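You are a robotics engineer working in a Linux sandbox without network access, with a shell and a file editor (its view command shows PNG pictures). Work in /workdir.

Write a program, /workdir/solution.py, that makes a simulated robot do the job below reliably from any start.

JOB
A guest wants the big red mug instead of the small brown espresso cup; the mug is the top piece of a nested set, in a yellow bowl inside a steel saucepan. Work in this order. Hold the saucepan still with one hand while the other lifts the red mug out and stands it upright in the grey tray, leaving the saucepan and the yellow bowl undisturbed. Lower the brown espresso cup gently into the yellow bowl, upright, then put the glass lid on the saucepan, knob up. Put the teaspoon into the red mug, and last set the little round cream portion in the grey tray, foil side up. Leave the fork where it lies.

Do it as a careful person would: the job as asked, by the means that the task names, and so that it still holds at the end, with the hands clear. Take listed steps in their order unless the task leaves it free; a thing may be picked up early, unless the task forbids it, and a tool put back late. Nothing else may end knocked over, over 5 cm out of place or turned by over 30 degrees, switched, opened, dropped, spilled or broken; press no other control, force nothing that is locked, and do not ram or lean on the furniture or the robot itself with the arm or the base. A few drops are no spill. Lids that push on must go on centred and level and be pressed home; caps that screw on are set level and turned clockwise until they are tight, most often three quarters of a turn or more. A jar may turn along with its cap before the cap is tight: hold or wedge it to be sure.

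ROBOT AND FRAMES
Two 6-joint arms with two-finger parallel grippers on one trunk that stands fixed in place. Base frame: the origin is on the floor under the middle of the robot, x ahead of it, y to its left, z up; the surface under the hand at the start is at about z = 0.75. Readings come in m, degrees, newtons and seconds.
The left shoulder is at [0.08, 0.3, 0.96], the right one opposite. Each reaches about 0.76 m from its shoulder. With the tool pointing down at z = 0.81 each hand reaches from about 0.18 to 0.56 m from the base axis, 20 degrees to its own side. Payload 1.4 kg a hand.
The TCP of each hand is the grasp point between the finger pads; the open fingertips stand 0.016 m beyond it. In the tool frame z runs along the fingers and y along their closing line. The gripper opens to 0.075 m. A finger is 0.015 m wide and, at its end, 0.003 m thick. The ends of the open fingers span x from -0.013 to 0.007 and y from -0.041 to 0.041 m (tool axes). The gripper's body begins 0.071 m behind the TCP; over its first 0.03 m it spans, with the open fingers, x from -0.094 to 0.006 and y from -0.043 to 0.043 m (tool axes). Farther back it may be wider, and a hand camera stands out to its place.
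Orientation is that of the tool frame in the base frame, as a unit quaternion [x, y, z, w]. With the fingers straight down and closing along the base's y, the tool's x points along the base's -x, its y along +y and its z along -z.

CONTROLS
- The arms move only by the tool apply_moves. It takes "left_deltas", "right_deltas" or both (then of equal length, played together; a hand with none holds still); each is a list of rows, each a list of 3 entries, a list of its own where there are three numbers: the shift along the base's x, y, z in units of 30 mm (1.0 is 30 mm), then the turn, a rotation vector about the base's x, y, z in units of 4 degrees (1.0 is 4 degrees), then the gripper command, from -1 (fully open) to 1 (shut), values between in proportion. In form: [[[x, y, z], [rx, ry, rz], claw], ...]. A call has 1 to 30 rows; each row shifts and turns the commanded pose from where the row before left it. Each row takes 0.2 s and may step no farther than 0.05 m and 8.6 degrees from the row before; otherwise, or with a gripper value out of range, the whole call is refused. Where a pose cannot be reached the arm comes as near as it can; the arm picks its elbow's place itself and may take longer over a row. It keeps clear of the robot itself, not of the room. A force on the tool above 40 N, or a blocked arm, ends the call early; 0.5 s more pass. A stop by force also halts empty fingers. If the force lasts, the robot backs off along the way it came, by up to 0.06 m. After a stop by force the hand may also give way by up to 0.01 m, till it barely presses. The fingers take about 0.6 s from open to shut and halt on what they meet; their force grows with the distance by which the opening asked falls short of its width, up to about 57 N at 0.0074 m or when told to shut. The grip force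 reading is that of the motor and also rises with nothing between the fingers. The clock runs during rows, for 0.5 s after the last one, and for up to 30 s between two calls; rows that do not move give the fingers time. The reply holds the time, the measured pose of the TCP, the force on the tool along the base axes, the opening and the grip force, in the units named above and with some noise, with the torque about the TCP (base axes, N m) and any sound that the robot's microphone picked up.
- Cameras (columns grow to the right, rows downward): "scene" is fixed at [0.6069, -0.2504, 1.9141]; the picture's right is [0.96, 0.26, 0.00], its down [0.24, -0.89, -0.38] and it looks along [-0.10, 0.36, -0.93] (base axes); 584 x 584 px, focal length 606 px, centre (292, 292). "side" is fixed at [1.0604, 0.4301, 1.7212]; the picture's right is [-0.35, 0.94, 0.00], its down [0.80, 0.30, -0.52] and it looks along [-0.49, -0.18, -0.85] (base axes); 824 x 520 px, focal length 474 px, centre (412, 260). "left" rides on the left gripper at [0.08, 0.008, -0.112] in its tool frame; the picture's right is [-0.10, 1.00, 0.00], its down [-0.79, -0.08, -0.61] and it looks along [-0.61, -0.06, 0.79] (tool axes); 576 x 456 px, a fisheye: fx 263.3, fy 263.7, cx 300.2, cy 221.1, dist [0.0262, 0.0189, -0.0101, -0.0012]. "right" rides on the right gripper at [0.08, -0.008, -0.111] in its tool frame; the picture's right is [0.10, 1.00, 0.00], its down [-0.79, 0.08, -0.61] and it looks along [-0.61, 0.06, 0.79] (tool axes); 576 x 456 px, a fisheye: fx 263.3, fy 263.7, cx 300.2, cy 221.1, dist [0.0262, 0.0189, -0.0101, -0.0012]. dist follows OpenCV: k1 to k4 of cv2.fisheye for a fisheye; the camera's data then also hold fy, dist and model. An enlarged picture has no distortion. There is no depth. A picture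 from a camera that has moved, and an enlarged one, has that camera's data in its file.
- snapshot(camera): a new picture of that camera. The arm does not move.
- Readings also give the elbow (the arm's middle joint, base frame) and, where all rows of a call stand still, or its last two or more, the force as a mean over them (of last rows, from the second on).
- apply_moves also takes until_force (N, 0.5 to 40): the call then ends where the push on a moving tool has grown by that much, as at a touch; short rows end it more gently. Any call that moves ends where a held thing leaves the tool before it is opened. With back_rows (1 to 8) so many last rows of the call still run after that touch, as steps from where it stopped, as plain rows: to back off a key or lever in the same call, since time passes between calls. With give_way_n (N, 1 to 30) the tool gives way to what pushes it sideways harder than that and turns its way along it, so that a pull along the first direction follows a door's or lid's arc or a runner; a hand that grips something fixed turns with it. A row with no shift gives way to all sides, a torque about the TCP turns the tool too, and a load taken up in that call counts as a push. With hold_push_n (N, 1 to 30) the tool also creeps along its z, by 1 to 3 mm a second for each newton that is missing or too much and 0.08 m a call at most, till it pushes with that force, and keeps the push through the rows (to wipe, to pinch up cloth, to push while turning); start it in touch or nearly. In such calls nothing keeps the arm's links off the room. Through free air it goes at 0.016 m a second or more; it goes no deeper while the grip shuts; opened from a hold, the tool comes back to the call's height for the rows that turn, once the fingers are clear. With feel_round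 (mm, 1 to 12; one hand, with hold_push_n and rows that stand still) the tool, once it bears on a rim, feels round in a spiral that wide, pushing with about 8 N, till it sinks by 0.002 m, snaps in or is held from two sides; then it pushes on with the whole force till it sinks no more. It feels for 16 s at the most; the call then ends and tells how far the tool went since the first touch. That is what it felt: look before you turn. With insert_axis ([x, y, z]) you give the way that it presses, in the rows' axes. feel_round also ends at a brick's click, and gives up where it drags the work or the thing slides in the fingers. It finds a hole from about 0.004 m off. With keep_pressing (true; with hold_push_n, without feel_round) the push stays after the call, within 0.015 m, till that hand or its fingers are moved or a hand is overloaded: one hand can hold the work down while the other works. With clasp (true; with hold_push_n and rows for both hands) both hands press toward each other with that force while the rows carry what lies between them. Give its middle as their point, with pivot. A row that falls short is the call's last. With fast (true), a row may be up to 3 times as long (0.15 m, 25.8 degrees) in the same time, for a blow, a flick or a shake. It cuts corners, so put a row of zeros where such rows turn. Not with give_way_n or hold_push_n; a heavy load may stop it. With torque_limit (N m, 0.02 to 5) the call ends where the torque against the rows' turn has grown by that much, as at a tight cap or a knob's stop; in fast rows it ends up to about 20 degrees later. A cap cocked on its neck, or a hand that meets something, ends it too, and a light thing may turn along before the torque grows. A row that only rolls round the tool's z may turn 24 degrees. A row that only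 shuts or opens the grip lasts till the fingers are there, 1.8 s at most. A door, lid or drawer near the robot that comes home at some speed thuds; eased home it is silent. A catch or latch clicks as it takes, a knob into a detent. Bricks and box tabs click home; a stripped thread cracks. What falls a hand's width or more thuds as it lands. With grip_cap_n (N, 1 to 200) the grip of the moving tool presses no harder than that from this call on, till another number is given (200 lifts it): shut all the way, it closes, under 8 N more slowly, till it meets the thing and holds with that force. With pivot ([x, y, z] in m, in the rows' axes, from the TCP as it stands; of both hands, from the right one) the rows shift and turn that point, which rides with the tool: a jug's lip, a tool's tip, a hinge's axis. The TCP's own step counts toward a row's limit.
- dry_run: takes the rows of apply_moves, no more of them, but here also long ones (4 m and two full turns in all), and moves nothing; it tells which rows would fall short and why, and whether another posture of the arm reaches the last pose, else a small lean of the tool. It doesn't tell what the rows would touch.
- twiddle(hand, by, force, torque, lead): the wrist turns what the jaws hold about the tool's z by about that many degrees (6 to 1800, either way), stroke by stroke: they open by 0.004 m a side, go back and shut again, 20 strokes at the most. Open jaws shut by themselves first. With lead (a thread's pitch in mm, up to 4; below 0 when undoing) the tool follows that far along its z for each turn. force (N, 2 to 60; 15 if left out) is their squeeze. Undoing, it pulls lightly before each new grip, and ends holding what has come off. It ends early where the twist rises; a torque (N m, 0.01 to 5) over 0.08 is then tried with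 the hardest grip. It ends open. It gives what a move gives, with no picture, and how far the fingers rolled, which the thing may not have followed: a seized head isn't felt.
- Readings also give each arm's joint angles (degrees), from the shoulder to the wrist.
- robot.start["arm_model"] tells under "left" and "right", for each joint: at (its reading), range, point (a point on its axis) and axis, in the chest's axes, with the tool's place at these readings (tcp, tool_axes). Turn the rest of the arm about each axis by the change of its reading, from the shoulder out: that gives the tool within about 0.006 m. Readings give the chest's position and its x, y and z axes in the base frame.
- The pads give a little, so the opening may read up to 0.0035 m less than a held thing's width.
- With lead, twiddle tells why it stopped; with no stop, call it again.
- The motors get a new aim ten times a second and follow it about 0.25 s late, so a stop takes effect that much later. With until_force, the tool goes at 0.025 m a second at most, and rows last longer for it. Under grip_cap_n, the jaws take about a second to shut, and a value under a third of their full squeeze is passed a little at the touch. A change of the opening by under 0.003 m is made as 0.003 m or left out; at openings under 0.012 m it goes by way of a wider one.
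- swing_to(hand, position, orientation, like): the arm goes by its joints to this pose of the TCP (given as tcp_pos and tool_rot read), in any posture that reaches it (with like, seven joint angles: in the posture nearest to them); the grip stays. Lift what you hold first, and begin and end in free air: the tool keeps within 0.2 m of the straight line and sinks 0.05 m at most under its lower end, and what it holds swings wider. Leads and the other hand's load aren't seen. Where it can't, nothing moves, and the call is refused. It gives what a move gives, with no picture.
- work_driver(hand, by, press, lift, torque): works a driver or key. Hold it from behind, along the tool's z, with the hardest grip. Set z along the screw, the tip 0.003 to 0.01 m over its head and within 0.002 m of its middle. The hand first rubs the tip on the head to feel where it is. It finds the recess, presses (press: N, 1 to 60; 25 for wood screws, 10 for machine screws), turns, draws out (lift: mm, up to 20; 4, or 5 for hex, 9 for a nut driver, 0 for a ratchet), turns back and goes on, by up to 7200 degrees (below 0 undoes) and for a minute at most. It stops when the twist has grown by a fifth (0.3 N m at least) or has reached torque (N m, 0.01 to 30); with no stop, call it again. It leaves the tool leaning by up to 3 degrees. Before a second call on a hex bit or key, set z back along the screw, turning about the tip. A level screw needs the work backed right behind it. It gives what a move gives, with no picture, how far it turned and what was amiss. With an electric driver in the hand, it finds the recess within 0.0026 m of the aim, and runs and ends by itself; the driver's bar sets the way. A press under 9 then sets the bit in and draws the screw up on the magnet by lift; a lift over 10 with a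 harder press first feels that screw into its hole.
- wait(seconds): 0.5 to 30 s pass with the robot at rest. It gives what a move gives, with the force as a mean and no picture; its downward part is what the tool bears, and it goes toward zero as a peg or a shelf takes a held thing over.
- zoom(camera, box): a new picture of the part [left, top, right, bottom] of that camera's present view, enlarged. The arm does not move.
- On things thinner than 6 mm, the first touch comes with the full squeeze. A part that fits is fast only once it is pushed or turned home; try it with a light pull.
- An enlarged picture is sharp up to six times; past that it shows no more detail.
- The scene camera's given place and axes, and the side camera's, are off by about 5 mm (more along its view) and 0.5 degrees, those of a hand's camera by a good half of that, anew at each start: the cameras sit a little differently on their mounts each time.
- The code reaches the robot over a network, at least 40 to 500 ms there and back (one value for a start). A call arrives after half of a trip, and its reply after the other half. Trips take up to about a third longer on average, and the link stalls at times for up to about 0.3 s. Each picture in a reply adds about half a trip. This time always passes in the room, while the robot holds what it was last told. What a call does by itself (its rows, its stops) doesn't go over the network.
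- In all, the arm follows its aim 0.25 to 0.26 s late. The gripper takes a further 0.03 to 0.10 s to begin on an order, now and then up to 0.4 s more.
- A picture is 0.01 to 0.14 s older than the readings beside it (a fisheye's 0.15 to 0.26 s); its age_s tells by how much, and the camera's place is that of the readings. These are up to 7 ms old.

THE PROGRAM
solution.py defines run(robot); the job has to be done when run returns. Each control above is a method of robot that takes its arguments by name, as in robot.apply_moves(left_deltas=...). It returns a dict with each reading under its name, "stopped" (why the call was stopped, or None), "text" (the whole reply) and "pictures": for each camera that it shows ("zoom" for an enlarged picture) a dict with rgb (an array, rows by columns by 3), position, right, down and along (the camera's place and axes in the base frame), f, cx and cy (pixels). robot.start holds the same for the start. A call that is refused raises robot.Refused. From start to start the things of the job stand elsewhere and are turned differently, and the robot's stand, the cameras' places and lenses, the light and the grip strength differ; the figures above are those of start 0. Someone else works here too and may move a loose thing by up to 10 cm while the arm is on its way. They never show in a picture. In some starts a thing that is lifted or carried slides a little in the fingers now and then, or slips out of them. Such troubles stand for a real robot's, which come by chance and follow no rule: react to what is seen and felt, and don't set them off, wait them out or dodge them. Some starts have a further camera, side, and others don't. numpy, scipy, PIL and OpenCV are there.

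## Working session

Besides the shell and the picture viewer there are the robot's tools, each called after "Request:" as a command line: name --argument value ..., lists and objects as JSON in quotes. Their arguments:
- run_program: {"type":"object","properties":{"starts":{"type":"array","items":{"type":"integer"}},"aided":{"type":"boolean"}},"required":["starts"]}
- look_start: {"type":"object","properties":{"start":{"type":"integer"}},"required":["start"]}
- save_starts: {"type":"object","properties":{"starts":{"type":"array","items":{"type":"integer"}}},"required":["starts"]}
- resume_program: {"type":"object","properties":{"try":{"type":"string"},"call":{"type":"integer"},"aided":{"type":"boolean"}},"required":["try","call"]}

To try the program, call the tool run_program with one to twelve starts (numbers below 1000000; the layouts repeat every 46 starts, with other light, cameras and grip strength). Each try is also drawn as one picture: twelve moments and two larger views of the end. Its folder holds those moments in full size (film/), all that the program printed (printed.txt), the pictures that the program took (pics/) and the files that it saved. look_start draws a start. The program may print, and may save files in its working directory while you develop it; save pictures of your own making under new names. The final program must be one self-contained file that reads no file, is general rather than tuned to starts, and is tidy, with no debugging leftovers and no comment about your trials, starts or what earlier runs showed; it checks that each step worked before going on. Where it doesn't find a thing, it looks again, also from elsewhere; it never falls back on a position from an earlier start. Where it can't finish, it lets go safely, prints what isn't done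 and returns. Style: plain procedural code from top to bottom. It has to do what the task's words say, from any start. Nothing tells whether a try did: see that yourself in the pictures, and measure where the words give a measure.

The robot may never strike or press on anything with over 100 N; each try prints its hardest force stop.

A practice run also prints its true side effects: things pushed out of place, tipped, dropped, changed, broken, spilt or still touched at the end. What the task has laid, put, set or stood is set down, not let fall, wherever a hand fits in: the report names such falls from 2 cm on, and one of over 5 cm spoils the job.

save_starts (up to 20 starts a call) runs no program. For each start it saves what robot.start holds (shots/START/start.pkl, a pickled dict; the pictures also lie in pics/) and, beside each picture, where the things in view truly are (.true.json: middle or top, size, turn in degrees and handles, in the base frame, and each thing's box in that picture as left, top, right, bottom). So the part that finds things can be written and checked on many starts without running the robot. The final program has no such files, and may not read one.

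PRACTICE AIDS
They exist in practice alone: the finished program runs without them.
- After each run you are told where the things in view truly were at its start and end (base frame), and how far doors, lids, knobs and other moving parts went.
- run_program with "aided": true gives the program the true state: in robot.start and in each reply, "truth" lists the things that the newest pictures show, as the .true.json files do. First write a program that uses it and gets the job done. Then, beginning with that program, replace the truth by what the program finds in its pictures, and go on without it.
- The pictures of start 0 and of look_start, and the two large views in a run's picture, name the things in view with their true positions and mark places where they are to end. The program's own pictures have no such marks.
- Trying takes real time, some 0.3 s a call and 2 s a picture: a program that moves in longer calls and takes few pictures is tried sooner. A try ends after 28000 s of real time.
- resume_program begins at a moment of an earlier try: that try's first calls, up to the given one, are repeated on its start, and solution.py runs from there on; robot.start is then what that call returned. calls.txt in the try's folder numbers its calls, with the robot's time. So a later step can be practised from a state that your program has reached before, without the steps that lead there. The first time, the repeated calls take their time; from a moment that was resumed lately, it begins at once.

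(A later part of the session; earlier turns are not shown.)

```bash
cd /workdir; cat dev/p3_see.py
```

```text
# ---------------------------------------------------------------- fitting outlines to pictures
# Each thing's frame has its origin on its underside and its x along its handle (the spoon's: toward its bowl).
# A shape is a list of parts. A part is a set of points, whose outline in the picture is an edge of a given tone.

TONES = {'dark': (-.33, -.33, -.33), 'red': (1, -1.2, 0), 'grey': (-.8, 0, 1), 'yellow': (.4, .6, -1.3), 'any': None}


def part(points, tone, solid=True, keep=lambda p, eye: p[:, 0] < 9):
    return np.array(points, float), tone, solid, keep


def mirrored(half):
    return np.r_[half, np.array(half)[::-1] * [1, -1, 1]]


def rings(*profile):
    return np.concatenate([ring(radius, z) for radius, z in profile])


def facing(points, eye):
    """1 for points of a round thing on the eye's side, -1 on the far side; more the higher the eye is."""
    return points[:, :2] @ eye[:2] / length(points[:, :2]) / length(eye[:2]) + 1.5 * eye[2] / length(eye)


def through_mouth(points, eye):
    """Which points inside the mug the eye can see."""
    share = (.095 - points[:, 2:]) / max(eye[2] - points[0, 2], 1e-6)
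    return length((points + share * (eye - points))[:, :2]) < .033


def rectangle(x, y, z):
    return mirrored([(x, y - .006, z), (x - .006, y, z), (.006 - x, y, z), (-x, y - .006, z)])


FINGER = np.array([(-.04, .0375, -.034), (-.022, .0375, -.004), (-.008, .0375, .0095), (.004, .0375, .012),
                   (.004, .0405, .0158), (.004, .042, .011), (.004, .0437, .004), (.004, .0455, -.005),
                   (.004, .048, -.013), (.004, .051, -.021), (.004, .056, -.032), (.004, .0595, -.042),
                   (.004, .063, -.056)])
PAN_HANDLE = mirrored([(.1, .0085, .078), (.15, .01, .083), (.2, .0113, .087), (.248, .012, .092), (.257, .008, .093),
                       (.261, .002, .093)])
SPOON_HANDLE = mirrored([(.023, .003, .007), (.003, .004, .009), (-.025, .0056, .007), (-.0595, .0075, .003),
                         (-.0645, .0035, .002)])
MUG_MOUTH = part(ring(.0358, .095), 'any', keep=lambda p, eye: p[:, 2] < eye[2] - .02)
SHAPES = {
    'fingers': [part(FINGER * [1, side, 1], 'dark', False, lambda p, eye: (p[:, 0] > .003) | (np.abs(p[:, 0] + .022) < .008))
                for side in (1, -1)],
    'pan': [part(ring(.0885, .0915), 'any'), part(PAN_HANDLE, 'any', False, lambda p, eye: p[:, 0] > .115)],
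    'bowl': [part(ring(.069, .059), 'yellow')],
    'mug': [part(rings((.0396, .094), (.0396, .001)), 'red'), MUG_MOUTH],
    'nested mug': [part(rings((.0396, .094), (.0396, .04)), 'red', keep=lambda p, eye: p[:, 2] > .06), MUG_MOUTH,
                   part(ring(.035, .006), 'any', keep=through_mouth)],
    'cup': [part(ring(.029, .06), 'dark'), part(ring(.032, .0595), 'any')],
    'lid': [part(rings((.0803, 0), (.088, .0095), (.09, .0115)), 'any',
                 keep=lambda p, eye: ((p[:, 2] < 1e-4) | (p[:, 2] > .009)) & (facing(p, eye) > -.4)),
            part(ring(.0817, .014), 'any', keep=lambda p, eye: facing(p, eye) > .2),
            part(rings((.012, .058), (.0185, .0565), (.0203, .054), (.019, .051), (.011, .044)), 'dark',
                 keep=lambda p, eye: p[:, 2] > .048)],
    'cream': [part(rings((.0208, .019), (.0145, .001)), 'any')],
    'spoon': [part(SPOON_HANDLE, 'any', False, lambda p, eye: p[:, 0] < .018),
              *2 * [part(ring(1, .008) * [.0205, .0135, 1] + [.044, 0, 0], 'any')]],    # the bowl tells it from a fork
    'tray': [part(rectangle(.102, .1125, .028), 'grey')],
}


def as_view(picture):
    """A picture with its camera's pose and lens."""
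    T = shift(*picture['position'])
    T[:3, :3] = Rotation.from_matrix(np.c_[picture['right'], picture['down'], picture['along']]).as_matrix()
    rgb = np.asarray(picture['rgb'], np.float32)
    return dict(T=T, rgb=rgb, focal=np.array([picture['f'], picture.get('fy', picture['f'])]),
                centre=np.array([picture['cx'], picture['cy']]) - .5, seen=np.ones(rgb.shape[:2], np.uint8),
                dist=picture['dist'] if picture.get('model') == 'fisheye' else None)


def project(view, points):
    local = (points - view['T'][:3, 3]) @ view['T'][:3, :3]
    if view['dist'] is None:
        return view['centre'] + view['focal'] * local[..., :2] / np.maximum(local[..., 2:], 1e-3)
    off = np.hypot(local[..., :1], local[..., 1:2]) + 1e-9
    angle = np.arctan2(off, local[..., 2:])
    bent = angle * np.polyval([*view['dist'][::-1], 1], np.minimum(angle * angle, 1.6))
    return view['centre'] + view['focal'] * local[..., :2] * (bent / off)


def sample(image, pixels):
    pixels = np.clip(pixels, -9, 9999).astype(np.float32)
    return cv2.remap(image, pixels[..., 0], pixels[..., 1], cv2.INTER_LINEAR)


def outline(points, eye):
    """The points that bound a convex solid as seen from eye, in order."""
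    ahead = points.mean(0) - eye
    flat = (points - eye) @ np.linalg.svd(ahead[None])[2][1:].T / ((points - eye) @ ahead)[:, None]
    return points[cv2.convexHull(flat.astype(np.float32), returnPoints=False)[:, 0]]


def spaced(corners, spacing):
    loop = np.r_[corners, corners[:1]]
    run = np.r_[0, np.cumsum(length(np.diff(loop, axis=0)))]
    return np.stack([np.interp(np.arange(0, run[-1], spacing), run, axis) for axis in loop.T], -1)


def hide(view, T, points):
    """Mark what a convex solid covers in the picture."""
    edge = spaced(outline(apply(T, points), view['T'][:3, 3]), .005)
    edge = [np.clip(project(view, edge), -3000, 3000).astype(np.int32)]
    cv2.fillPoly(view['seen'], edge, 0)
    cv2.polylines(view['seen'], edge, True, 0, 7)


def trace(view, name, T, count):
    """Points spread over the shape's outline, with their outward normals in the picture and their tones."""
    eye = apply(np.linalg.inv(T), view['T'][None, :3, 3])[0]
    found = []
    for corners, tone, solid, keep in SHAPES[name]:
        points = spaced(outline(corners, eye) if solid else corners, .0005)
        pixels = project(view, apply(T, points))
        along = np.roll(pixels, -1, 0) - np.roll(pixels, 1, 0)
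        normals = along[:, ::-1] * [1, -1] / (length(along)[:, None] + 1e-9)
        normals *= np.sign(((pixels - pixels.mean(0)) * normals).sum())
        shown = np.where(sample(view['seen'], pixels[None])[0], 1, .3)
        found.append((points, normals, np.full(len(points), tone), length(along) * keep(points, eye) * shown))
    points, normals, tones, extent = (np.concatenate(column) for column in zip(*found))
    chosen = np.searchsorted(np.cumsum(extent), (np.arange(count) + .5) / count * extent.sum())
    return points[chosen], normals[chosen], tones[chosen]


def contrast(step, tone):
    """How much a change of colour, from outside to inside, looks like an edge of this tone."""
    if TONES[tone] is not None:
        return np.maximum(step @ np.float32(TONES[tone]), 0)
    mean = step.mean(-1, keepdims=True)
    return np.sqrt(mean[..., 0] ** 2 + 2 * ((step - mean) ** 2).sum(-1))


def compass(normals):
    return np.round(np.arctan2(normals[:, 1], normals[:, 0]) * 8 / np.pi).astype(int) % 16


def edge_maps(view, tones, directions):
    """For each tone and each of 16 outward directions, how clear an edge there is at each pixel."""
    smooth = cv2.GaussianBlur(view['rgb'], (0, 0), 1.)
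    level = smooth.mean(-1, keepdims=True) + 25
    dx, dy = (cv2.Sobel(smooth, -1, *order) / (-3 * level) for order in ((1, 0), (0, 1)))
    maps = {}
    for tone, k in set(zip(tones, directions)):
        c, s = float(np.cos(k * np.pi / 8)), float(np.sin(k * np.pi / 8))
        clear = np.maximum(contrast(c * dx + s * dy, tone) - contrast(s * dx - c * dy, 'any'), 0)
        maps[tone, k] = clear / (clear + .08)
    return maps


def sensitivity(view, T, points, normals, sigma):
    """Pixels that each outline point moves outward for one sigma of each of the pose's six numbers."""
    moved = project(view, apply(nudge(T, np.diag(sigma) * .01), points)) - project(view, apply(T, points))
    return (moved * normals).sum(-1).T * 100


def search(view, name, guess, sigma):
    """The likeliest offsets (in sigmas) from the guess, found by trying many and improving the best."""
    points, normals, tones = trace(view, name, guess, 80)
    directions = compass(normals)
    maps = edge_maps(view, tones, directions)
    J = sensitivity(view, guess, points, normals, sigma)
    chance = np.random.default_rng(0)
    crowd = np.r_[np.zeros((1, 6)), chance.normal(size=(9000, 6))][:, None]
    for blur, stride in ((4, 5), (3, 3), (2, 2), (1, 1.2), (1, 0)):
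        pixels = project(view, apply(nudge(guess, crowd.reshape(-1, 6) * sigma), points))
        seen = sample(view['seen'], pixels)
        score = 0
        for (tone, k), clear in maps.items():
            these = (tones == tone) & (directions == k)
            spread = cv2.blur(cv2.dilate(clear, np.ones((2 * blur - 1,) * 2)), (2 * blur - 1,) * 2)
            score = score + (sample(spread, pixels[:, these]) * seen[:, these]).sum(1)
        score = (score + .25 * (1 - seen).sum(1)) / len(points)
        score = score.reshape(crowd.shape[:2]) - .006 * (crowd ** 2).sum(-1)
        best = crowd[np.arange(len(crowd)), score.argmax(1)][np.argsort(-score.max(1))[:40]]
        scatter = np.linalg.inv(J.T @ J / len(J) / (stride / 2 + 1e-6) ** 2 + 4 * np.eye(6))
        crowd = best[:, None] + np.r_[np.zeros((1, 6)), chance.normal(size=(50, 6)) @ np.linalg.cholesky(scatter).T]
    return best


def refine(view, name, guess, sigma, offset):
    """Draw the outline onto the nearest edges. Returns the pose and the share of the outline that lies on one."""
    smooth = cv2.GaussianBlur(view['rgb'], (0, 0), .8)
    across = np.arange(-6, 6.01, .5)
    for reach in (3, 3, 2, 2, 1.5, 1.5, 1.5):
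        T = nudge(guess, offset * sigma)
        points, normals, tones = trace(view, name, T, 200)
        pixels = project(view, apply(T, points))[:, None] + normals[:, None] * across[:, None]
        seen = sample(view['seen'], pixels)[:, 6:-6].min(1) > 0
        colours = sample(smooth, pixels)
        steps = (colours[:, :-4] - colours[:, 4:]) / (colours.mean((1, 2), keepdims=True) + 25)
        strength = np.zeros(steps.shape[:2])
        for tone in set(tones):
            strength[tones == tone] = contrast(steps[tones == tone], tone)
        before, here, after = strength[:, :-2], strength[:, 1:-1], strength[:, 2:]
        peaks = (here >= before) & (here > after)
        places = across[3:-3] + .25 * peaks * (before - after) / np.minimum(before - 2 * here + after, -1e-9)
        choice = np.arange(len(points)), (peaks * here * np.exp(-.5 * (places / reach) ** 2)).argmax(1)
        miss, clear = places[choice], (peaks * here)[choice]
        weight = seen * clear / (clear + .05) / (1 + (2 * miss / reach) ** 2) * 80 / len(points)
        J = sensitivity(view, T, points, normals, sigma)
        offset = offset + np.linalg.solve(J.T * weight @ J + np.eye(6), J.T * weight @ miss - offset)
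    beside = normals[:, None, ::-1] * [1, -1]
    on_edge = pixels[:, 12:13] + normals[:, None] * miss[:, None, None]
    crossed = contrast((sample(smooth, on_edge + beside) - sample(smooth, on_edge - beside))[:, 0], 'any')
    clear = clear - crossed / (colours.mean((1, 2)) + 25)
    good = seen * np.clip(clear / .06, 0, 1) * np.clip(2 - np.abs(miss), 0, 1)
    dbg_fit(view, name, pixels[:, 12], seen, good, miss)  # DBG
    return nudge(guess, offset * sigma), good.sum() / max(seen.sum(), .3 * len(seen))


def fit(view, name, guess, across, height, lean, yaw):
    """The pose of a shape near a guess that may be off by these amounts (m, m, degrees, degrees), and its quality."""
    sigma = np.r_[across, across, height, np.radians([lean, lean, yaw])]
    if name == 'mug' and over_pan(guess) and guess[2, 3] < TABLE + .075:
        name = 'nested mug'
    return refine(view, name, guess, sigma, search(view, name, guess, sigma)[0])


def best_fit(view, name, guesses, *doubts):
    """The best of the fits from several guesses. A very good one ends the search."""
    best = guesses[0], 0.
    for guess in guesses:
        best = max(best, fit(view, name, guess, *doubts), key=lambda both: both[1])
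        if best[1] > .88:
            break
    return best


def leaning(T, pivot, leans):
    """A pose, and the same tipped every way by these angles about a point on its axis."""
    lean, towards = combos(leans, np.arange(0, 360, 45))
    tips = spin('z', towards) @ spin('y', lean) @ spin('z', -towards)
    return T @ shift(z=pivot) @ np.r_[[np.eye(4)], tips] @ shift(z=-pivot)
```

```bash
cd /workdir; cat dev/p3b_find.py
```

```text
# ---------------------------------------------------------------- looking with a hand's camera

BULK = {
    'mug': rings((.04, 0), (.04, .095)), 'cup': rings((.024, 0), (.032, .03), (.032, .06)),
    'lid': rings((.081, 0), (.091, .012), (.06, .024)), 'cream': rings((.015, 0), (.021, .019)),
    'pan': rings((.085, 0), (.089, .092)),
    'spoon': mirrored([(-.065, .008, .002), (.065, .014, .008)]),
}
HAS_YAW = ('pan', 'spoon', 'tray')


def hide_hand(view, T, width):
    """Mark what the fingers and the gripper's body cover."""
    for side in (1, -1):
        finger = [(.004, 0, .016), (.004, .003, .016), (-.008, 0, .014), (-.09, 0, -.066), (.004, 0, -.07),
                  (.004, .026, -.05), (.004, .028, -.07)]
        hide(view, T, (np.array(finger) + [0, width / 2, 0]) * [1, side, 1])
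    hide(view, T, np.c_[tuple(combos([-.09, .008], [-.06, .06], [-.062, -.1]))])
    hide(view, T, np.c_[tuple(combos([-.07, -.012], [-.035, .035], [-.1, -.2]))])


def hide_held(view, hand, T):
    """Mark what the thing in a hand at the pose T covers."""
    name = HAND[hand]['holds']
    if name == 'lid':    # only its band: the glass is clear
        solids = apply(spin('z', np.arange(0, 360, 20)), mirrored([(.075, .014, 0), (.09, .016, .012), (.077, .014, .015)]))
    else:
        solids = [points for points, *_ in SHAPES[name]] if name == 'spoon' else [BULK[name]] if name else []
    for points in solids:
        hide(view, T @ np.linalg.inv(HAND[hand]['grip']), points)


def hand_view(hand, picture, but=None):
    """A hand camera's picture, placed by the corrected tool pose, with the hand and what it holds masked."""
    view, h = as_view(picture), HAND[hand]
    view['T'] = tool(hand) @ h['mount'] @ np.linalg.inv(motor_pose(hand)) @ view['T']
    if view['dist'] is not None:
        view['seen'] = cv2.circle(0 * view['seen'], tuple(int(c) for c in view['centre']), 282, 1, -1)
    hide_hand(view, tool(hand), opening(hand))
    if h['holds'] != but:
        hide_held(view, hand, tool(hand))
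    return view


def carried(hand):
    return tool(hand) @ np.linalg.inv(HAND[hand]['grip'])


def gauge_mount(hand, picture):
    """Find how the camera really sits, from the outline of the open fingers."""
    found, quality = fit(as_view(picture), 'fingers', motor_pose(hand), .003, .003, .3, .3)
    dbg('mount', hand, np.round(gap(motor_pose(hand), found)[:3] * 1e3, 1), quality)  # DBG
    if quality > HAND[hand]['gauged']:
        HAND[hand].update(mount=np.linalg.inv(found) @ motor_pose(hand), gauged=quality)


def glance(camera):
    return call('snapshot', camera=camera)['pictures'][camera]


def locate(hand, picture, name, doubt, height_known=False):
    """Correct the hand's pose, which may be off by doubt (m), from a thing that it sees. Returns the correction."""
    height, lean = (.0002, .3) if height_known else (.75 * doubt, 200 * doubt + .4)
    view = hand_view(hand, picture)
    if name == 'tray' and HAND[hand]['holds'] != 'mug':
        hide(view, THING['mug'], BULK['mug'])
    found, quality = fit(view, name, THING[name], doubt, height, lean, (250 * doubt + 1) * (name in HAS_YAW))
    before = tool(hand)
    dbg_look(hand, name, picture, THING[name], found, quality, doubt)  # DBG
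    if quality < (.5 if doubt > .01 else .3):
        raise Trouble('the %s hand does not see the %s where it was' % (hand, name))
    if quality < .5:    # partly covered from so near
        return 0.
    really = THING[name] @ np.linalg.inv(found) @ before
    if length(gap(reading(hand), really)[:3]) > .055 or length(gap(reading(hand), really)[3:]) > .25:
        raise Trouble('the %s is not where it was' % name)
    HAND[hand]['offset'] = really[:3, 3] - reading(hand)[:3, 3]
    HAND[hand]['twist'] = np.linalg.inv(shift(*HAND[hand]['offset']) @ reading(hand)) @ really
    return length(gap(THING[name], found)[:3])


def in_sight(hand, tools, name):
    """The share of a thing's outline that the hand's camera sees past the fingers and their load at these poses."""
    start = ROBOT.start
    view = as_view(start['pictures'][hand])
    first = pose_of(start[hand + '_tcp_pos'], start[hand + '_tool_rot'])
    view['seen'] = cv2.circle(0 * view['seen'], tuple(int(c) for c in view['centre']), 260, 1, -1)
    view['seen'][:20] = 0
    hide_hand(view, first, opening(hand))
    hide_held(view, hand, first)
    points = apply(first @ np.linalg.inv(tools) @ THING[name], SHAPES[name][0][0])
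    return sample(view['seen'], project(view, points.reshape(-1, *points.shape[-2:]))).mean(-1)


def check_hold(hand, picture):
    """Find how the held thing sits in the fingers: as before, or else after a slide."""
    name, guess = HAND[hand]['holds'], carried(hand)
    view, best = hand_view(hand, picture, name), .5
    for doubt in (.0035, .01):
        found, quality = fit(view, name, guess, doubt, doubt, 1000 * doubt, 1000 * doubt * (name in HAS_YAW))
        dbg_look(hand, name, picture, guess, found, quality, -doubt)  # DBG
        if quality > best:
            HAND[hand]['grip'] = np.linalg.inv(found) @ tool(hand)
        if quality > (.7 if name in ('mug', 'cup') else .5):
            return
        best = max(quality + .05, .6)


# ---------------------------------------------------------------- finding things

TOPS = {'pan': .09, 'mug': .095, 'tray': .028, 'lid': .012, 'cup': .06, 'cream': .019, 'spoon': .005}
SPAN = {'pan': .55, 'tray': .4}    # width of an enlarged view, for the larger things
NESTED = {'mug': .028, 'cup': .017, 'lid': .087}    # height over the table when in or on the pan
LEANS = {'mug': 9, 'cup': 4, 'lid': 2}    # degrees by which it may lean there
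EMPTY = {}    # how the mug looks before the spoon goes in
RISE = {}    # how much higher each fixed camera is than given
HANDLES = {'mug': ([.048, .056, .064, .07, .073], [.078, .077, .074, .067, .055], .007),    # radii, heights, half width
           'cup': ([.038, .044, .05, .053, .054], [.049, .048, .045, .04, .033], .003)}


def fixed_cameras():
    return [camera for camera in ('scene', 'side') if camera in ROBOT.start['pictures']]


def fixed_view(camera, picture):
    """A fixed camera's picture with the arms masked."""
    view = as_view(picture)
    view['T'][2, 3] += RISE.get(camera, 0.)
    for hand in SIDE:
        hide_hand(view, tool(hand), opening(hand))
        joints = arm_points(hand, inverse(hand, tool(hand))[0])
        for k in range(3):
            hide(view, np.eye(4), (joints[k:k + 2, None] + ring(.045, 0, 8)).reshape(-1, 3))
    return view


def zoom_on(camera, centre, size):
    """An enlarged view of a fixed camera, size (m) wide."""
    whole = as_view(ROBOT.start['pictures'][camera])
    half = whole['focal'][0] * size / 2 / length(centre - whole['T'][:3, 3])
    corner = np.clip(project(whole, centre) - half, 0, np.array(whole['rgb'].shape[1::-1]) - 2 * half)
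    box = [int(edge) for edge in np.r_[corner, corner + 2 * half]]
    return fixed_view(camera, call('zoom', camera=camera, box=box)['pictures']['zoom'])


def on_level(view, T, z, top):
    """The pose slid along the line of sight to its top (m above its origin) until its origin is at the height z."""
    ray = apply(T, np.array([[0, 0, top]]))[0] - view['T'][:3, 3]
    return shift(*ray * (z - T[2, 3]) / ray[2]) @ T


def from_above(hand, doubt):
    """Correct the hand's place from where the scene camera sees what it holds."""
    name, guess = HAND[hand]['holds'], carried(hand)
    view = zoom_on('scene', guess[:3, 3], .3)
    found, quality = fit(view, name, guess, doubt, .01, 1.5, 0)
    found = on_level(view, found, guess[2, 3], TOPS[name])
    dbg_look(hand, name, None, guess, found, quality, doubt)  # DBG
    if quality > .5:
        HAND[hand]['offset'] += gap(guess, found)[:3]
    return quality > .5


def over_pan(T):
    return 'pan' in THING and apart(T, THING['pan']) < .075


def in_pan(name):
    return name in THING and over_pan(THING[name])


def in_tray(T, inset=0.):
    return (np.abs((np.linalg.inv(THING['tray']) @ T)[:2, 3]) < np.array([.098, .108]) - inset).all()


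def level(name, T):
    """The height of a thing's underside when it stands at this place."""
    if name in NESTED and over_pan(T):
        return TABLE + NESTED[name]
    return TABLE + .003 * (name != 'tray' and 'tray' in THING and in_tray(T))


def plan_view(view, z, step):
    """The picture laid flat on the level z, as a camera high above would see it."""
    x, y = np.meshgrid(np.arange(.1, 1., step), np.arange(.8, -.6, -step))
    pixels = project(view, np.stack([x, y, 0 * x + z], -1))
    rows, columns = np.nonzero(sample(view['seen'], pixels))
    used = np.s_[rows.min():rows.max() + 1, columns.min():columns.max() + 1]
    return dict(rgb=sample(view['rgb'], pixels[used]), seen=sample(view['seen'], pixels[used]), x=x[used], y=y[used],
                T=shift(1e-5, 0, 100) @ spin('x', 180), focal=np.full(2, 100 / step), centre=np.zeros(2), dist=None)


def spot(view, name, step):
    """The poses at which most of a thing's outline lies on edges of a picture, the likeliest first."""
    for other in set(BULK) & set(THING) - {name, 'pan' if name == 'mug' else ''}:
        if name not in ('pan', 'tray'):
            hide(view, THING[other], BULK[other])
    plan = plan_view(view, TABLE + TOPS[name], step)
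    (height, width), border = plan['x'].shape, int(.27 / step)
    tones = {tone for _, tone, _, _ in SHAPES[name]}
    maps = edge_maps(plan, *combos(list(tones), range(16)))
    maps = {key: np.pad(clear * plan['seen'], border) for key, clear in maps.items()}
    best, yaws = np.zeros((2, height, width), np.float32)
    for yaw in np.arange(0, 360, 3) if name in HAS_YAW else [0]:
        points, normals, tones = trace(plan, name, spin('z', yaw), 60)
        pixels = np.round(project(plan, apply(spin('z', yaw), points))).astype(int) + border
        score = sum(maps[tone, k][v:v + height, u:u + width] for (u, v), tone, k in zip(pixels, tones, compass(normals)))
        yaws[score > best] = yaw
        best = np.maximum(best, score)
    poses = []
    for _ in range(3):
        k = np.unravel_index(best.argmax(), best.shape)
        poses.append(shift(plan['x'][k], plan['y'][k], TABLE) @ spin('z', yaws[k]))
        dbg_spot(best[k] / 60)  # DBG
        best[np.hypot(plan['x'] - plan['x'][k], plan['y'] - plan['y'][k]) < .04] = 0
    return [on_level(view, T, level(name, T), TOPS[name]) for T in poses]


def handle_yaw(view, name, T):
    """The turn at which a strip that leaves the wall differs most from what lies beside it."""
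    radii, heights, half = HANDLES[name]
    k, across = combos(range(5), [-half - .014, -half / 3, 0, half / 3, half + .014])
    yaws = np.arange(0, 360, 3)
    pixels = project(view, apply(T @ spin('z', yaws), np.c_[np.take(radii, k), across, np.take(heights, k)]))
    colours = np.log(sample(view['rgb'], pixels) + 20).reshape(len(yaws), 5, 5, 3)
    steps = colours[:, :, 1:4].mean(2, keepdims=True) - colours[:, :, ::4]
    return yaws[contrast(steps, SHAPES[name][0][1]).mean((1, 2)).argmax()]


def examine(camera, name, guess):
    """A thing's pose from a close look at the place where it should be, or None if it isn't there."""
    if camera in SIDE:
        view = hand_view(camera, glance(camera))
    else:
        view = zoom_on(camera, guess[:3, 3] + [0, 0, TOPS[name]], SPAN.get(name, .26))
    nested = name in NESTED and over_pan(guess)
    for other in set(BULK) & set(THING):
        if TOPS[other] > TOPS[name] and not nested:
            hide(view, THING[other], BULK[other])
    if name == 'pan' and in_pan('lid'):
        hide(view, THING['lid'], BULK['lid'] * [1.1, 1.1, 1])
    height, lean = .004 if camera in RISE else .015, LEANS[name] if nested else 3 if camera in SIDE else .5
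    starts = levelled(guess) @ spin('z', [0, 90] if name == 'tray' else [0])
    if nested and name == 'mug':    # it may lie any way in the bowl
        starts = leaning(THING['pan'] @ shift(z=NESTED['mug']), .047, [22, 45, 68])
    found, quality = best_fit(view, name, starts, .011 if len(starts) > 2 else .008, height, lean, 4 * (name in HAS_YAW))
    dbg_look(camera.upper(), name, None, guess, on_level(view, found, level(name, found), TOPS[name]), quality, .008)  # DBG
    if quality < (.5 if name in ('pan', 'mug', 'lid') else .65) + .22 * (camera in SIDE):
        return None
    if name == 'pan' and camera not in (*RISE, *SIDE):    # its size in the picture tells how far off the camera is
        RISE[camera] = TABLE - found[2, 3]
        return examine(camera, name, shift(z=RISE[camera]) @ found)
    found = on_level(view, found if nested else levelled(found), level(name, found), TOPS[name])
    if name in HANDLES:
        found = found @ spin('z', handle_yaw(view, name, found))
    return found


def guesses(name):
    """Which camera to use and where to look: where the thing was, then all over, and last from the hands."""
    for camera in fixed_cameras():
        if name in THING:
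            yield camera, THING[name]
        if name != 'spoon':    # too thin for the whole picture
            for guess in spot(fixed_view(camera, glance(camera)), name, .002):
                yield camera, guess
        for x, y in zip(*combos([.33, .66], [.45, .12, -.25])):
            for guess in spot(zoom_on(camera, np.array([x, y, TABLE]), .5), name, .001)[:2]:
                yield camera, guess
    for hand in [hand for hand in SIDE if not HAND[hand]['holds']]:
        for swing, out, pitch in ((15, .27, 0), (15, .42, 20), (-30, .42, 20), (-30, .27, 0)):
            place = shift(*arm_base(hand) + [out, 0, 0]) @ pointing(0, pitch)
            travel(hand, swung(hand, swing * SIDE[hand]) @ place, within=.03)
            for guess in spot(hand_view(hand, glance(hand)), name, .0015):
                yield hand, guess
        park(hand)


def find(name):
    for camera, guess in guesses(name):
        found = examine(camera, name, guess)
        if found is not None:
            THING[name] = found
            if camera in SIDE:
                park(camera)
            return
    raise Trouble('the %s is nowhere to be seen' % name)


def bowl_lean():
    """The level part of the bowl's axis: on its narrow foot the bowl leans against the pan's wall."""
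    foot = THING['pan'] @ shift(z=.005)
    for camera in fixed_cameras():
        found, quality = fit(zoom_on(camera, foot[:3, 3] + [0, 0, .06], .26), 'bowl', foot, .001, .001, 10, 0)
        dbg_look(camera, 'bowl', None, foot, found, quality, .014)  # DBG
        if quality > .3:
            return found[:3, 2] * [1, 1, 0]
    raise Trouble('the bowl is not to be seen in the pan')


def mug_mouth():
    """What the scene camera sees within the mug's rim, a millimetre to the pixel."""
    rim = THING['mug'][:3, 3] + [0, 0, TOPS['mug']]
    view = zoom_on('scene', rim, .26)
    x, y = np.meshgrid(*2 * [np.arange(-.033, .0335, .001)])
    colours = sample(cv2.GaussianBlur(view['rgb'], (0, 0), 1.5), project(view, rim + np.stack([x, y, 0 * x], -1)))
    return np.log(colours + 20) * (np.hypot(x, y) < .033)[..., None]


def hidden(name):
    """Whether an arm or the lid keeps the scene camera from seeing a thing where it was."""
    if name not in THING:
        return False
    view = fixed_view('scene', ROBOT.start['pictures']['scene'])
    top = project(view, apply(THING[name], SHAPES[name][0][0]))
    covered = name == 'cup' and in_pan('cup') and in_pan('lid')
    return covered or sample(view['seen'], top[None]).mean() < .6


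def spoon_in_mug():
    """Whether the spoon was let go on end, and a good part of the mug's mouth looks different since."""
    if not {'spoon', 'mug'} <= set(THING) or tilt(THING['spoon']) < 40:
        return False
    changed = (length(mug_mouth() - EMPTY['mouth']) > .15).mean()
    dbg('mouth', '%.2f' % changed)  # DBG
    return changed > .11
```

```bash
cd /workdir; cat dev/p2_move.py dev/p4_plan.py
```

```text
# ---------------------------------------------------------------- moving
# The joints are soft and stick, so the aim leads each joint by its friction and by the sag of the load.

SOFTNESS = np.array([0, 1 / 80, 1 / 65, 1 / 15, 0, 0])    # radians per N m
PLAY = .17    # degrees by which the first joint trails its motor


def call(control, **arguments):
    reply = getattr(ROBOT, control)(**arguments)
    NOW.update(reply)
    dbg_call(control, arguments, reply)  # DBG
    return reply


def motor_pose(hand):
    return pose_of(NOW[hand + '_tcp_pos'], NOW[hand + '_tool_rot'])


def reading(hand):
    return swung(hand, -PLAY * HAND[hand]['way'][0]) @ motor_pose(hand)


def corrected(hand, T):
    """A tool pose as read, corrected by what the hand's camera has shown."""
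    return shift(*HAND[hand]['offset']) @ T @ HAND[hand]['twist']


def tool(hand):
    return corrected(hand, reading(hand))


def as_read(hand, T):
    return shift(*-HAND[hand]['offset']) @ T @ HAND[hand]['twist'].T


def opening(hand):
    return NOW[hand + '_gripper_width']


def wake(hand):
    HAND[hand] = dict(aim=motor_pose(hand), bias=np.zeros(6), way=np.zeros(6), claw=-1., load=0.,
                      offset=np.zeros(3), twist=np.eye(4), mount=np.eye(4), gauged=.5, holds=None, grip=None)


def sag(hand, q, load):
    """How far each joint gives under a load (N) at the tool."""
    out = length(arm_points(hand, q)[..., :2] - arm_base(hand)[:2])
    lever = np.zeros_like(q)
    lever[..., 1:4] = length(forward(hand, q)[..., None, :2, 3] - arm_base(hand)[:2]) - out[..., :3]
    return SOFTNESS * lever * np.asarray(load)[..., None]


def lead(hand, q, way, load):
    """How far each joint's aim must lie beyond the angle that it is to reach."""
    reach = length(forward(hand, q)[..., :2, 3] - arm_base(hand)[:2])
    friction = np.radians([.17 + PLAY, .2, .25, .17, .25, .22]) + np.multiply.outer(reach, np.radians([0, .8, 0, 0, 0, 0]))
    return friction * way - sag(hand, q, load)


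def drive(hand, path, free=True, load=None, **options):
    """Play a path, one pose a row. In free air the error that is left goes into the next aim."""
    h = HAND[hand]
    wanted = as_read(hand, path)
    q = np.clip(inverse(hand, wanted)[0], LOWEST, HIGHEST)
    last = inverse(hand, reading(hand))[0]
    ways = []
    for k in range(len(q)):
        ahead = q[min(k + 1, len(q) - 1)] - last
        moving = np.abs(ahead) > 8e-4
        h['way'] = np.where(moving, np.sign(ahead), h['way'])
        last = np.where(moving, q[k], last)
        ways.append(h['way'])
    loads = np.linspace(h['load'], h['load'] if load is None else load, len(q) + 1)[1:]
    h['load'] = loads[-1]
    biased = np.clip(inverse(hand, nudge(wanted, h['bias']))[0], LOWEST, HIGHEST)
    rows = []
    for aim in forward(hand, np.clip(biased + lead(hand, q, np.array(ways), loads), LOWEST, HIGHEST)):
        step = gap(h['aim'], aim)
        parts = int(max(length(step[:3]) / .048, length(step[3:]) / .145)) + 1
        rows += [[(step[:3] / parts / .03).tolist(), (np.degrees(step[3:]) / parts / 4).tolist(), h['claw']]] * parts
        h['aim'] = aim
    for first in range(0, len(rows), 30):
        reply = call('apply_moves', **{hand + '_deltas': rows[first:first + 30]}, **options)
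        if reply['stopped'] or any('out of reach' in key for key in reply):
            h.update(aim=motor_pose(hand), bias=np.zeros(6))
            if reply['stopped']:
                h['way'] = np.zeros(6)
                raise Trouble(reply['stopped'])
            h['aim'] = forward(hand, inverse(hand, reading(hand))[0] + lead(hand, q[-1], h['way'], h['load']))
            return
    miss = gap(reading(hand), forward(hand, q[-1]))
    dbg_drive(hand, len(rows), miss, free)  # DBG
    if free:
        h['bias'] = np.clip(h['bias'] + miss, [-.03] * 3 + [-.08] * 3, [.03] * 3 + [.08] * 3)


def eased(distance, angle, step):
    """Fractions of a move, row by row, that begin and end slowly."""
    rows = int(np.ceil(1.4 * max(distance / step, angle / (4 * step)))) + 1
    return .5 - .5 * np.cos(np.pi * np.arange(1, rows + 1) / rows)


def line(start, end, step):
    whole = gap(start, end)
    return nudge(start, np.outer(eased(length(whole[:3]), length(whole[3:]), step), whole))


def settle(hand, target, within):
    """Make up what is left of a move. If that doesn't help, the hand is touching something and stops pushing."""
    bias, miss = HAND[hand]['bias'], gap(tool(hand), target)
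    for _ in range(3):
        if length(miss[:3]) < within and length(miss[3:]) < 15 * within:
            return
        drive(hand, line(tool(hand), target, .006))
        before, miss = miss[:3], gap(tool(hand), target)
        if length(miss[:3]) > .005 and miss[:3] @ before > .7 * before @ before:
            break
    if length(miss[:3]) > within:
        HAND[hand]['bias'] = bias
    if length(miss[:3]) > max(.012, within):
        raise Trouble('the %s hand does not get where it is sent' % hand)


def glide(hand, target, step=.012, within=.002):
    """Go straight to a pose through free air."""
    drive(hand, line(tool(hand), target, step))
    settle(hand, target, within)


def set_jaws(hand, width, force=200):
    h = HAND[hand]
    h['claw'] = float(np.clip(1 - 2 * width / OPEN, -1, 1))
    if call('apply_moves', **{hand + '_deltas': [[[0, 0, 0], [0, 0, 0], h['claw']]]}, grip_cap_n=force)['stopped']:
        h.update(aim=motor_pose(hand), bias=np.zeros(6), way=np.zeros(6))
    dbg('jaws', hand, width, opening(hand), NOW[hand + '_grasp_force'])  # DBG


# ---------------------------------------------------------------- planning
# Each thing's frame has its origin under its axis and its x along its handle.
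# For keeping clear, a thing is a few upright walls: from, to, radius of the ring, half thickness, height.

TRAY_CORNERS = [(.098, .108), (-.098, .108), (-.098, -.108), (.098, -.108)]
WALLS = {
    'pan': [((0, 0), (0, 0), .086, .004, .093), ((.09, 0), (.245, 0), 0, .012, .097)],
    'mug': [((0, 0), (0, 0), .037, .003, .095), ((.045, 0), (.07, 0), 0, .008, .085)],
    'cup': [((0, 0), (0, 0), .029, .002, .06), ((.035, 0), (.052, 0), 0, .005, .055)],
    'lid': [((0, 0), (0, 0), 0, .021, .058), ((0, 0), (0, 0), 0, .09, .012), ((0, 0), (0, 0), 0, .05, .026)],
    'cream': [((0, 0), (0, 0), 0, .021, .019)],
    'spoon': [((-.06, 0), (.055, 0), 0, .012, .009)],
    'leaning spoon': [((0, 0), (0, 0), 0, .05, .12)],    # its handle may stick out of the mug on any side
    'tray': [(TRAY_CORNERS[k - 1], TRAY_CORNERS[k], 0, .005, .028) for k in range(4)],
}

OUTLINE = {
    'mug': np.r_[ring(.039, 0, 8), [(.078, 0, .035), (.06, 0, .02)]],
    'cup': np.r_[ring(.024, 0, 8), ring(.031, .035, 8), [(.057, 0, .035)]],
    'lid': ring(.09, 0, 16),
    'cream': ring(.02, 0, 8),
    'spoon': np.array([(.064, 0, .007), (.04, .013, .005), (.04, -.013, .005), (0, 0, .005)]),
}


JAWS = {'pan': .05, 'mug': .03, 'cup': OPEN, 'lid': OPEN, 'spoon': .03, 'cream': .06}    # opening before the grip
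RELEASE = {**JAWS, 'cream': .05}    # opening after it
DESCENT = {'mug': (.075, .04), 'cup': (.125, .08, .035), 'lid': (.06, .035), 'spoon': (.125, .08, .04),
           'cream': (.08, .04)}    # heights over the goal at which to look


def hand_balls(width):
    """Centres (tool frame) and radii of balls that fill the hand, the fingertips first."""
    y = width / 2
    finger = [(-.003, y + .002, .011, .004), (-.002, y + .005, -.012, .006), (-.024, y + .005, -.012, .006),
              (-.002, y + .012, -.04, .01), (-.05, y + .012, -.04, .01),
              (-.004, y + .018, -.064, .013), (-.082, y + .018, -.064, .013),
              (-.017, .021, -.09, .026), (-.07, .021, -.09, .026)]
    rest = [(-.044, 0, -.135, .035), (-.044, 0, -.18, .042), (.04, 0, -.115, .01), (.08, 0, -.112, .018)]
    balls = np.array([(x, side * y, z, r) for x, y, z, r in finger for side in (1, -1)] + rest)
    return balls[:, :3], balls[:, 3]


def room(points, radii, skip=()):
    """Least distance of each set of balls from the platform and the things (skip names things or single walls)."""
    x, y, z = np.moveaxis(points, -1, 0)
    apart = [(np.maximum(x - .175, np.abs(y) - .425), z - .89)]
    for name, T in THING.items():
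        for k, (a, b, radius, thick, height) in enumerate(WALLS.get(name, [])):
            if name in skip or (name, k) in skip:
                continue
            a, b = apply(T, np.array([(*a, height), (*b, height)]))
            dx, dy = b[:2] - a[:2]
            along = np.clip(((x - a[0]) * dx + (y - a[1]) * dy) / (dx * dx + dy * dy + 1e-12), 0, 1)
            across = np.abs(np.hypot(x - a[0] - along * dx, y - a[1] - along * dy) - radius) - thick
            apart.append((across, z - max(a[2], b[2])))
    distance = np.min([np.where((across > 0) & (above > 0), np.hypot(across, above), np.maximum(across, above))
                       for across, above in apart], 0)
    return (distance - radii).min(-1)


def arm_room(hand, points, radii):
    """Least distance of each set of balls from the other arm, which is parked unless it holds something."""
    other = 'left' if hand == 'right' else 'right'
    if not HAND[other]['holds']:
        return 9.
    centres, sizes = hand_balls(opening(other))
    arm = arm_points(other, inverse(other, tool(other))[0])
    centres = np.r_[apply(tool(other), centres), arm[1:], [arm[1:3].mean(0)]]
    return ((length(points[..., None, :] - centres) - np.r_[sizes, [.07] * 4]).min(-1) - radii).min(-1)


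def hand_room(hand, tools, width, skip=(), from_arm=.05):
    """Least distance of hand and forearm from the things, the table and, less from_arm, the other arm."""
    centres, radii = hand_balls(width)
    arm = arm_points(hand, inverse(hand, tools)[0])
    points = np.concatenate([apply(tools, centres), arm[..., 2:3, :], arm[..., 1:3, :].mean(-2, keepdims=True)], -2)
    radii = np.r_[radii, .04, .04]
    least = np.minimum(room(points, radii, skip), (points[..., 6:, 2] - radii[6:]).min(-1) - TABLE)
    return np.minimum(least, arm_room(hand, points, radii) - from_arm)


def merit(hand, tools, width, skip=(), lift=.05):
    """Up to 1 for tool poses with a straight wrist, far from obstacles and joint limits; -9 for useless ones."""
    q, spare = inverse(hand, as_read(hand, tools))
    spare = np.minimum(spare, inverse(hand, as_read(hand, shift(z=lift) @ tools))[1])
    usable = spare > 0
    space = np.zeros(spare.shape)
    space[usable] = hand_room(hand, tools[usable], width, skip)
    value = np.minimum(np.tanh(np.abs(space) / .015), np.tanh(np.abs(spare) / .15)) - 30 * np.maximum(0, .05 - spare)
    return np.where(usable & (space > 0), value - .3 * q[..., 4] ** 2 - .06 * q[..., 5] ** 2, -9.)


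def pick_merit(hand, name, grips, width):
    skip = (name, int(name == 'pan')) if width else name
    return merit(hand, THING[name] @ grips, width, [skip], .035)


def place_merit(hand, name, tools):
    return merit(hand, tools, RELEASE[name], [name], DESCENT[name][0])


def shortlist(hand, name, goals, goal_cost, where_it_lies=True):
    """The grips that suit the pick best, each with its cost up to the best goal that it allows."""
    grips, grip_cost = GRIPS[name]
    good = np.argsort(grip_cost - pick_merit(hand, name, grips, JAWS[name]))[:150]
    if not where_it_lies:
        good = np.random.default_rng(0).permutation(len(grips))[:40]
    places = place_merit(hand, name, goals[:, None] @ grips[good]) - goal_cost[:, None]
    return grips[good], grip_cost[good] - places.max(0)


def choose(name, goals, goal_cost, hands=SIDE):
    """The merit of the best way to bring a thing to one of its goals, the hand for it, its grips and their costs."""
    options = []
    for hand in hands:
        grips, cost = shortlist(hand, name, goals, goal_cost)
        options.append(((pick_merit(hand, name, grips, JAWS[name]) - cost).max(), hand, grips, cost))
    dbg('choose', name, [(o[1], round(o[0], 2)) for o in options])  # DBG
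    return max(options, key=lambda option: option[0])


def crossing(hand, start, end, upright, early):
    """Path between two raised poses, with the arm's swing early (1), even (0) or late (-1) and a held thing upright."""
    q0, q1 = np.clip(inverse(hand, as_read(hand, np.array([start, end])))[0], LOWEST, HIGHEST)
    sweep = length(gap(start, end)[:3]) + .1 * abs(q1[0] - q0[0])
    part = eased(sweep, .8 * np.abs(q1 - q0).max(), (.02 if upright is not None else .03) / (1 + .3 * abs(early)))
    q = q0 + np.outer(part, q1 - q0)
    q[:, 0] += early * part * (1 - part) * (q1[0] - q0[0])
    path = corrected(hand, forward(hand, q))
    path[:, 2, 3] = start[2, 3] + part * (end[2, 3] - start[2, 3])
    if upright is not None:
        thing = path @ np.linalg.inv(upright)
        path = nudge(path, gap(thing, levelled(thing)) * np.minimum(12 * part * (1 - part), 1)[:, None])
    return path


def clearance(hand, tools):
    """Least distance of the arm and of what it holds from everything else."""
    name = HAND[hand]['holds']
    space = np.minimum(hand_room(hand, tools, opening(hand), [name], .02), tools[..., 2, 3] - TABLE - .03)
    if name:
        points = apply(tools @ np.linalg.inv(HAND[hand]['grip']), OUTLINE[name])
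        space = np.minimum(space, arm_room(hand, points, 0))
        space = np.min([space, room(points, 0, [name]), points[..., 2].min(-1) - TABLE], 0)
    return space


def lookout(hand, hover, name):
    """The pose nearest to hover from which the hand's camera sees a thing well."""
    dip, back, up, swing = combos(np.radians(np.arange(0, 41, 10)), np.arange(0, .16, .03), [0, .03], [-9, -6, 0, 6, 9])
    x, y = (hover[:2, 3] - arm_base(hand)[:2]) / length(hover[:2, 3] - arm_base(hand)[:2])
    poses = swung(hand, swing) @ nudge(hover, np.c_[-back * x, -back * y, up, -dip * y, dip * x, 0 * up])
    value = 6 * in_sight(hand, poses, name) - 2 * np.abs(dip - .35) - 3 * (back + up) - np.abs(swing) / 30
    value += np.minimum(50 * clearance(hand, poses), 2) + np.minimum(20 * inverse(hand, as_read(hand, poses))[1], 1)
    return poses[value.argmax()]


def within_reach(hand, T):
    """The pose drawn in toward the arm as far as is needed to reach it with ease."""
    inward = (arm_base(hand) - T[:3, 3]) * [1, 1, 0]
    poses = shift(*np.outer(inward / length(inward), np.arange(0, .08, .005))) @ T
    return poses[np.minimum(inverse(hand, as_read(hand, poses))[1], .04).argmax()]


def travel(hand, target, within=.004, margin=.045):
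    """Go up as far as it helps, across and down to a pose."""
    h = HAND[hand]
    start, upright = tool(hand), h['grip'] if h['holds'] != 'spoon' else None
    routes = []
    for height, early in zip(*combos(np.arange(min(start[2, 3], target[2, 3]), 1.08, .015), [0, 1, -1])):
        high = [within_reach(hand, shift(z=height - T[2, 3]) @ T) if height > T[2, 3] else T for T in (start, target)]
        across = crossing(hand, *high, upright, early)
        fine = np.concatenate([across, nudge(across[:-1], gap(across[:-1], across[1:]) / 2), high[:1]])
        space = clearance(hand, fine).min()
        routes.append((min(space, margin) - .05 * height, high, across))
        if space > margin:
            break
    _, high, across = max(routes, key=lambda route: route[0])
    dbg('travel', hand, 'height %.3f %.3f space %.3f' % (high[0][2, 3], high[1][2, 3], _ + .05 * max(high[0][2, 3], high[1][2, 3])), len(routes))  # DBG
    up = line(start, high[0], .02)[:None if high[0][2, 3] > start[2, 3] else 0]
    drive(hand, np.concatenate([up, across]))
    if high[1][2, 3] > target[2, 3]:
        drive(hand, line(high[1], target, .02))
    settle(hand, target, within)


def park(hand):
    """Swing the arm out to its side, clear of the fixed cameras' view. What it holds stays over the table."""
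    base, now = arm_base(hand), tool(hand)
    place = shift(*(base + [.03, .36 * SIDE[hand], .02])) @ pointing(85 * SIDE[hand], 30)
    if HAND[hand]['holds']:
        swing = 30 * SIDE[hand] - np.degrees(inverse(hand, now)[0][0])
        places = swung(hand, swing) @ shift(z=np.arange(0, .15, .01)) @ now
        place = places[np.minimum(clearance(hand, places), .03).argmax()]
    if length(gap(tool(hand), place)[:3]) > .05:
        travel(hand, place, within=.03)


def backed(T, back, up):
    """A tool pose drawn back along the fingers and raised."""
    return shift(z=up) @ T @ shift(z=-back)
```

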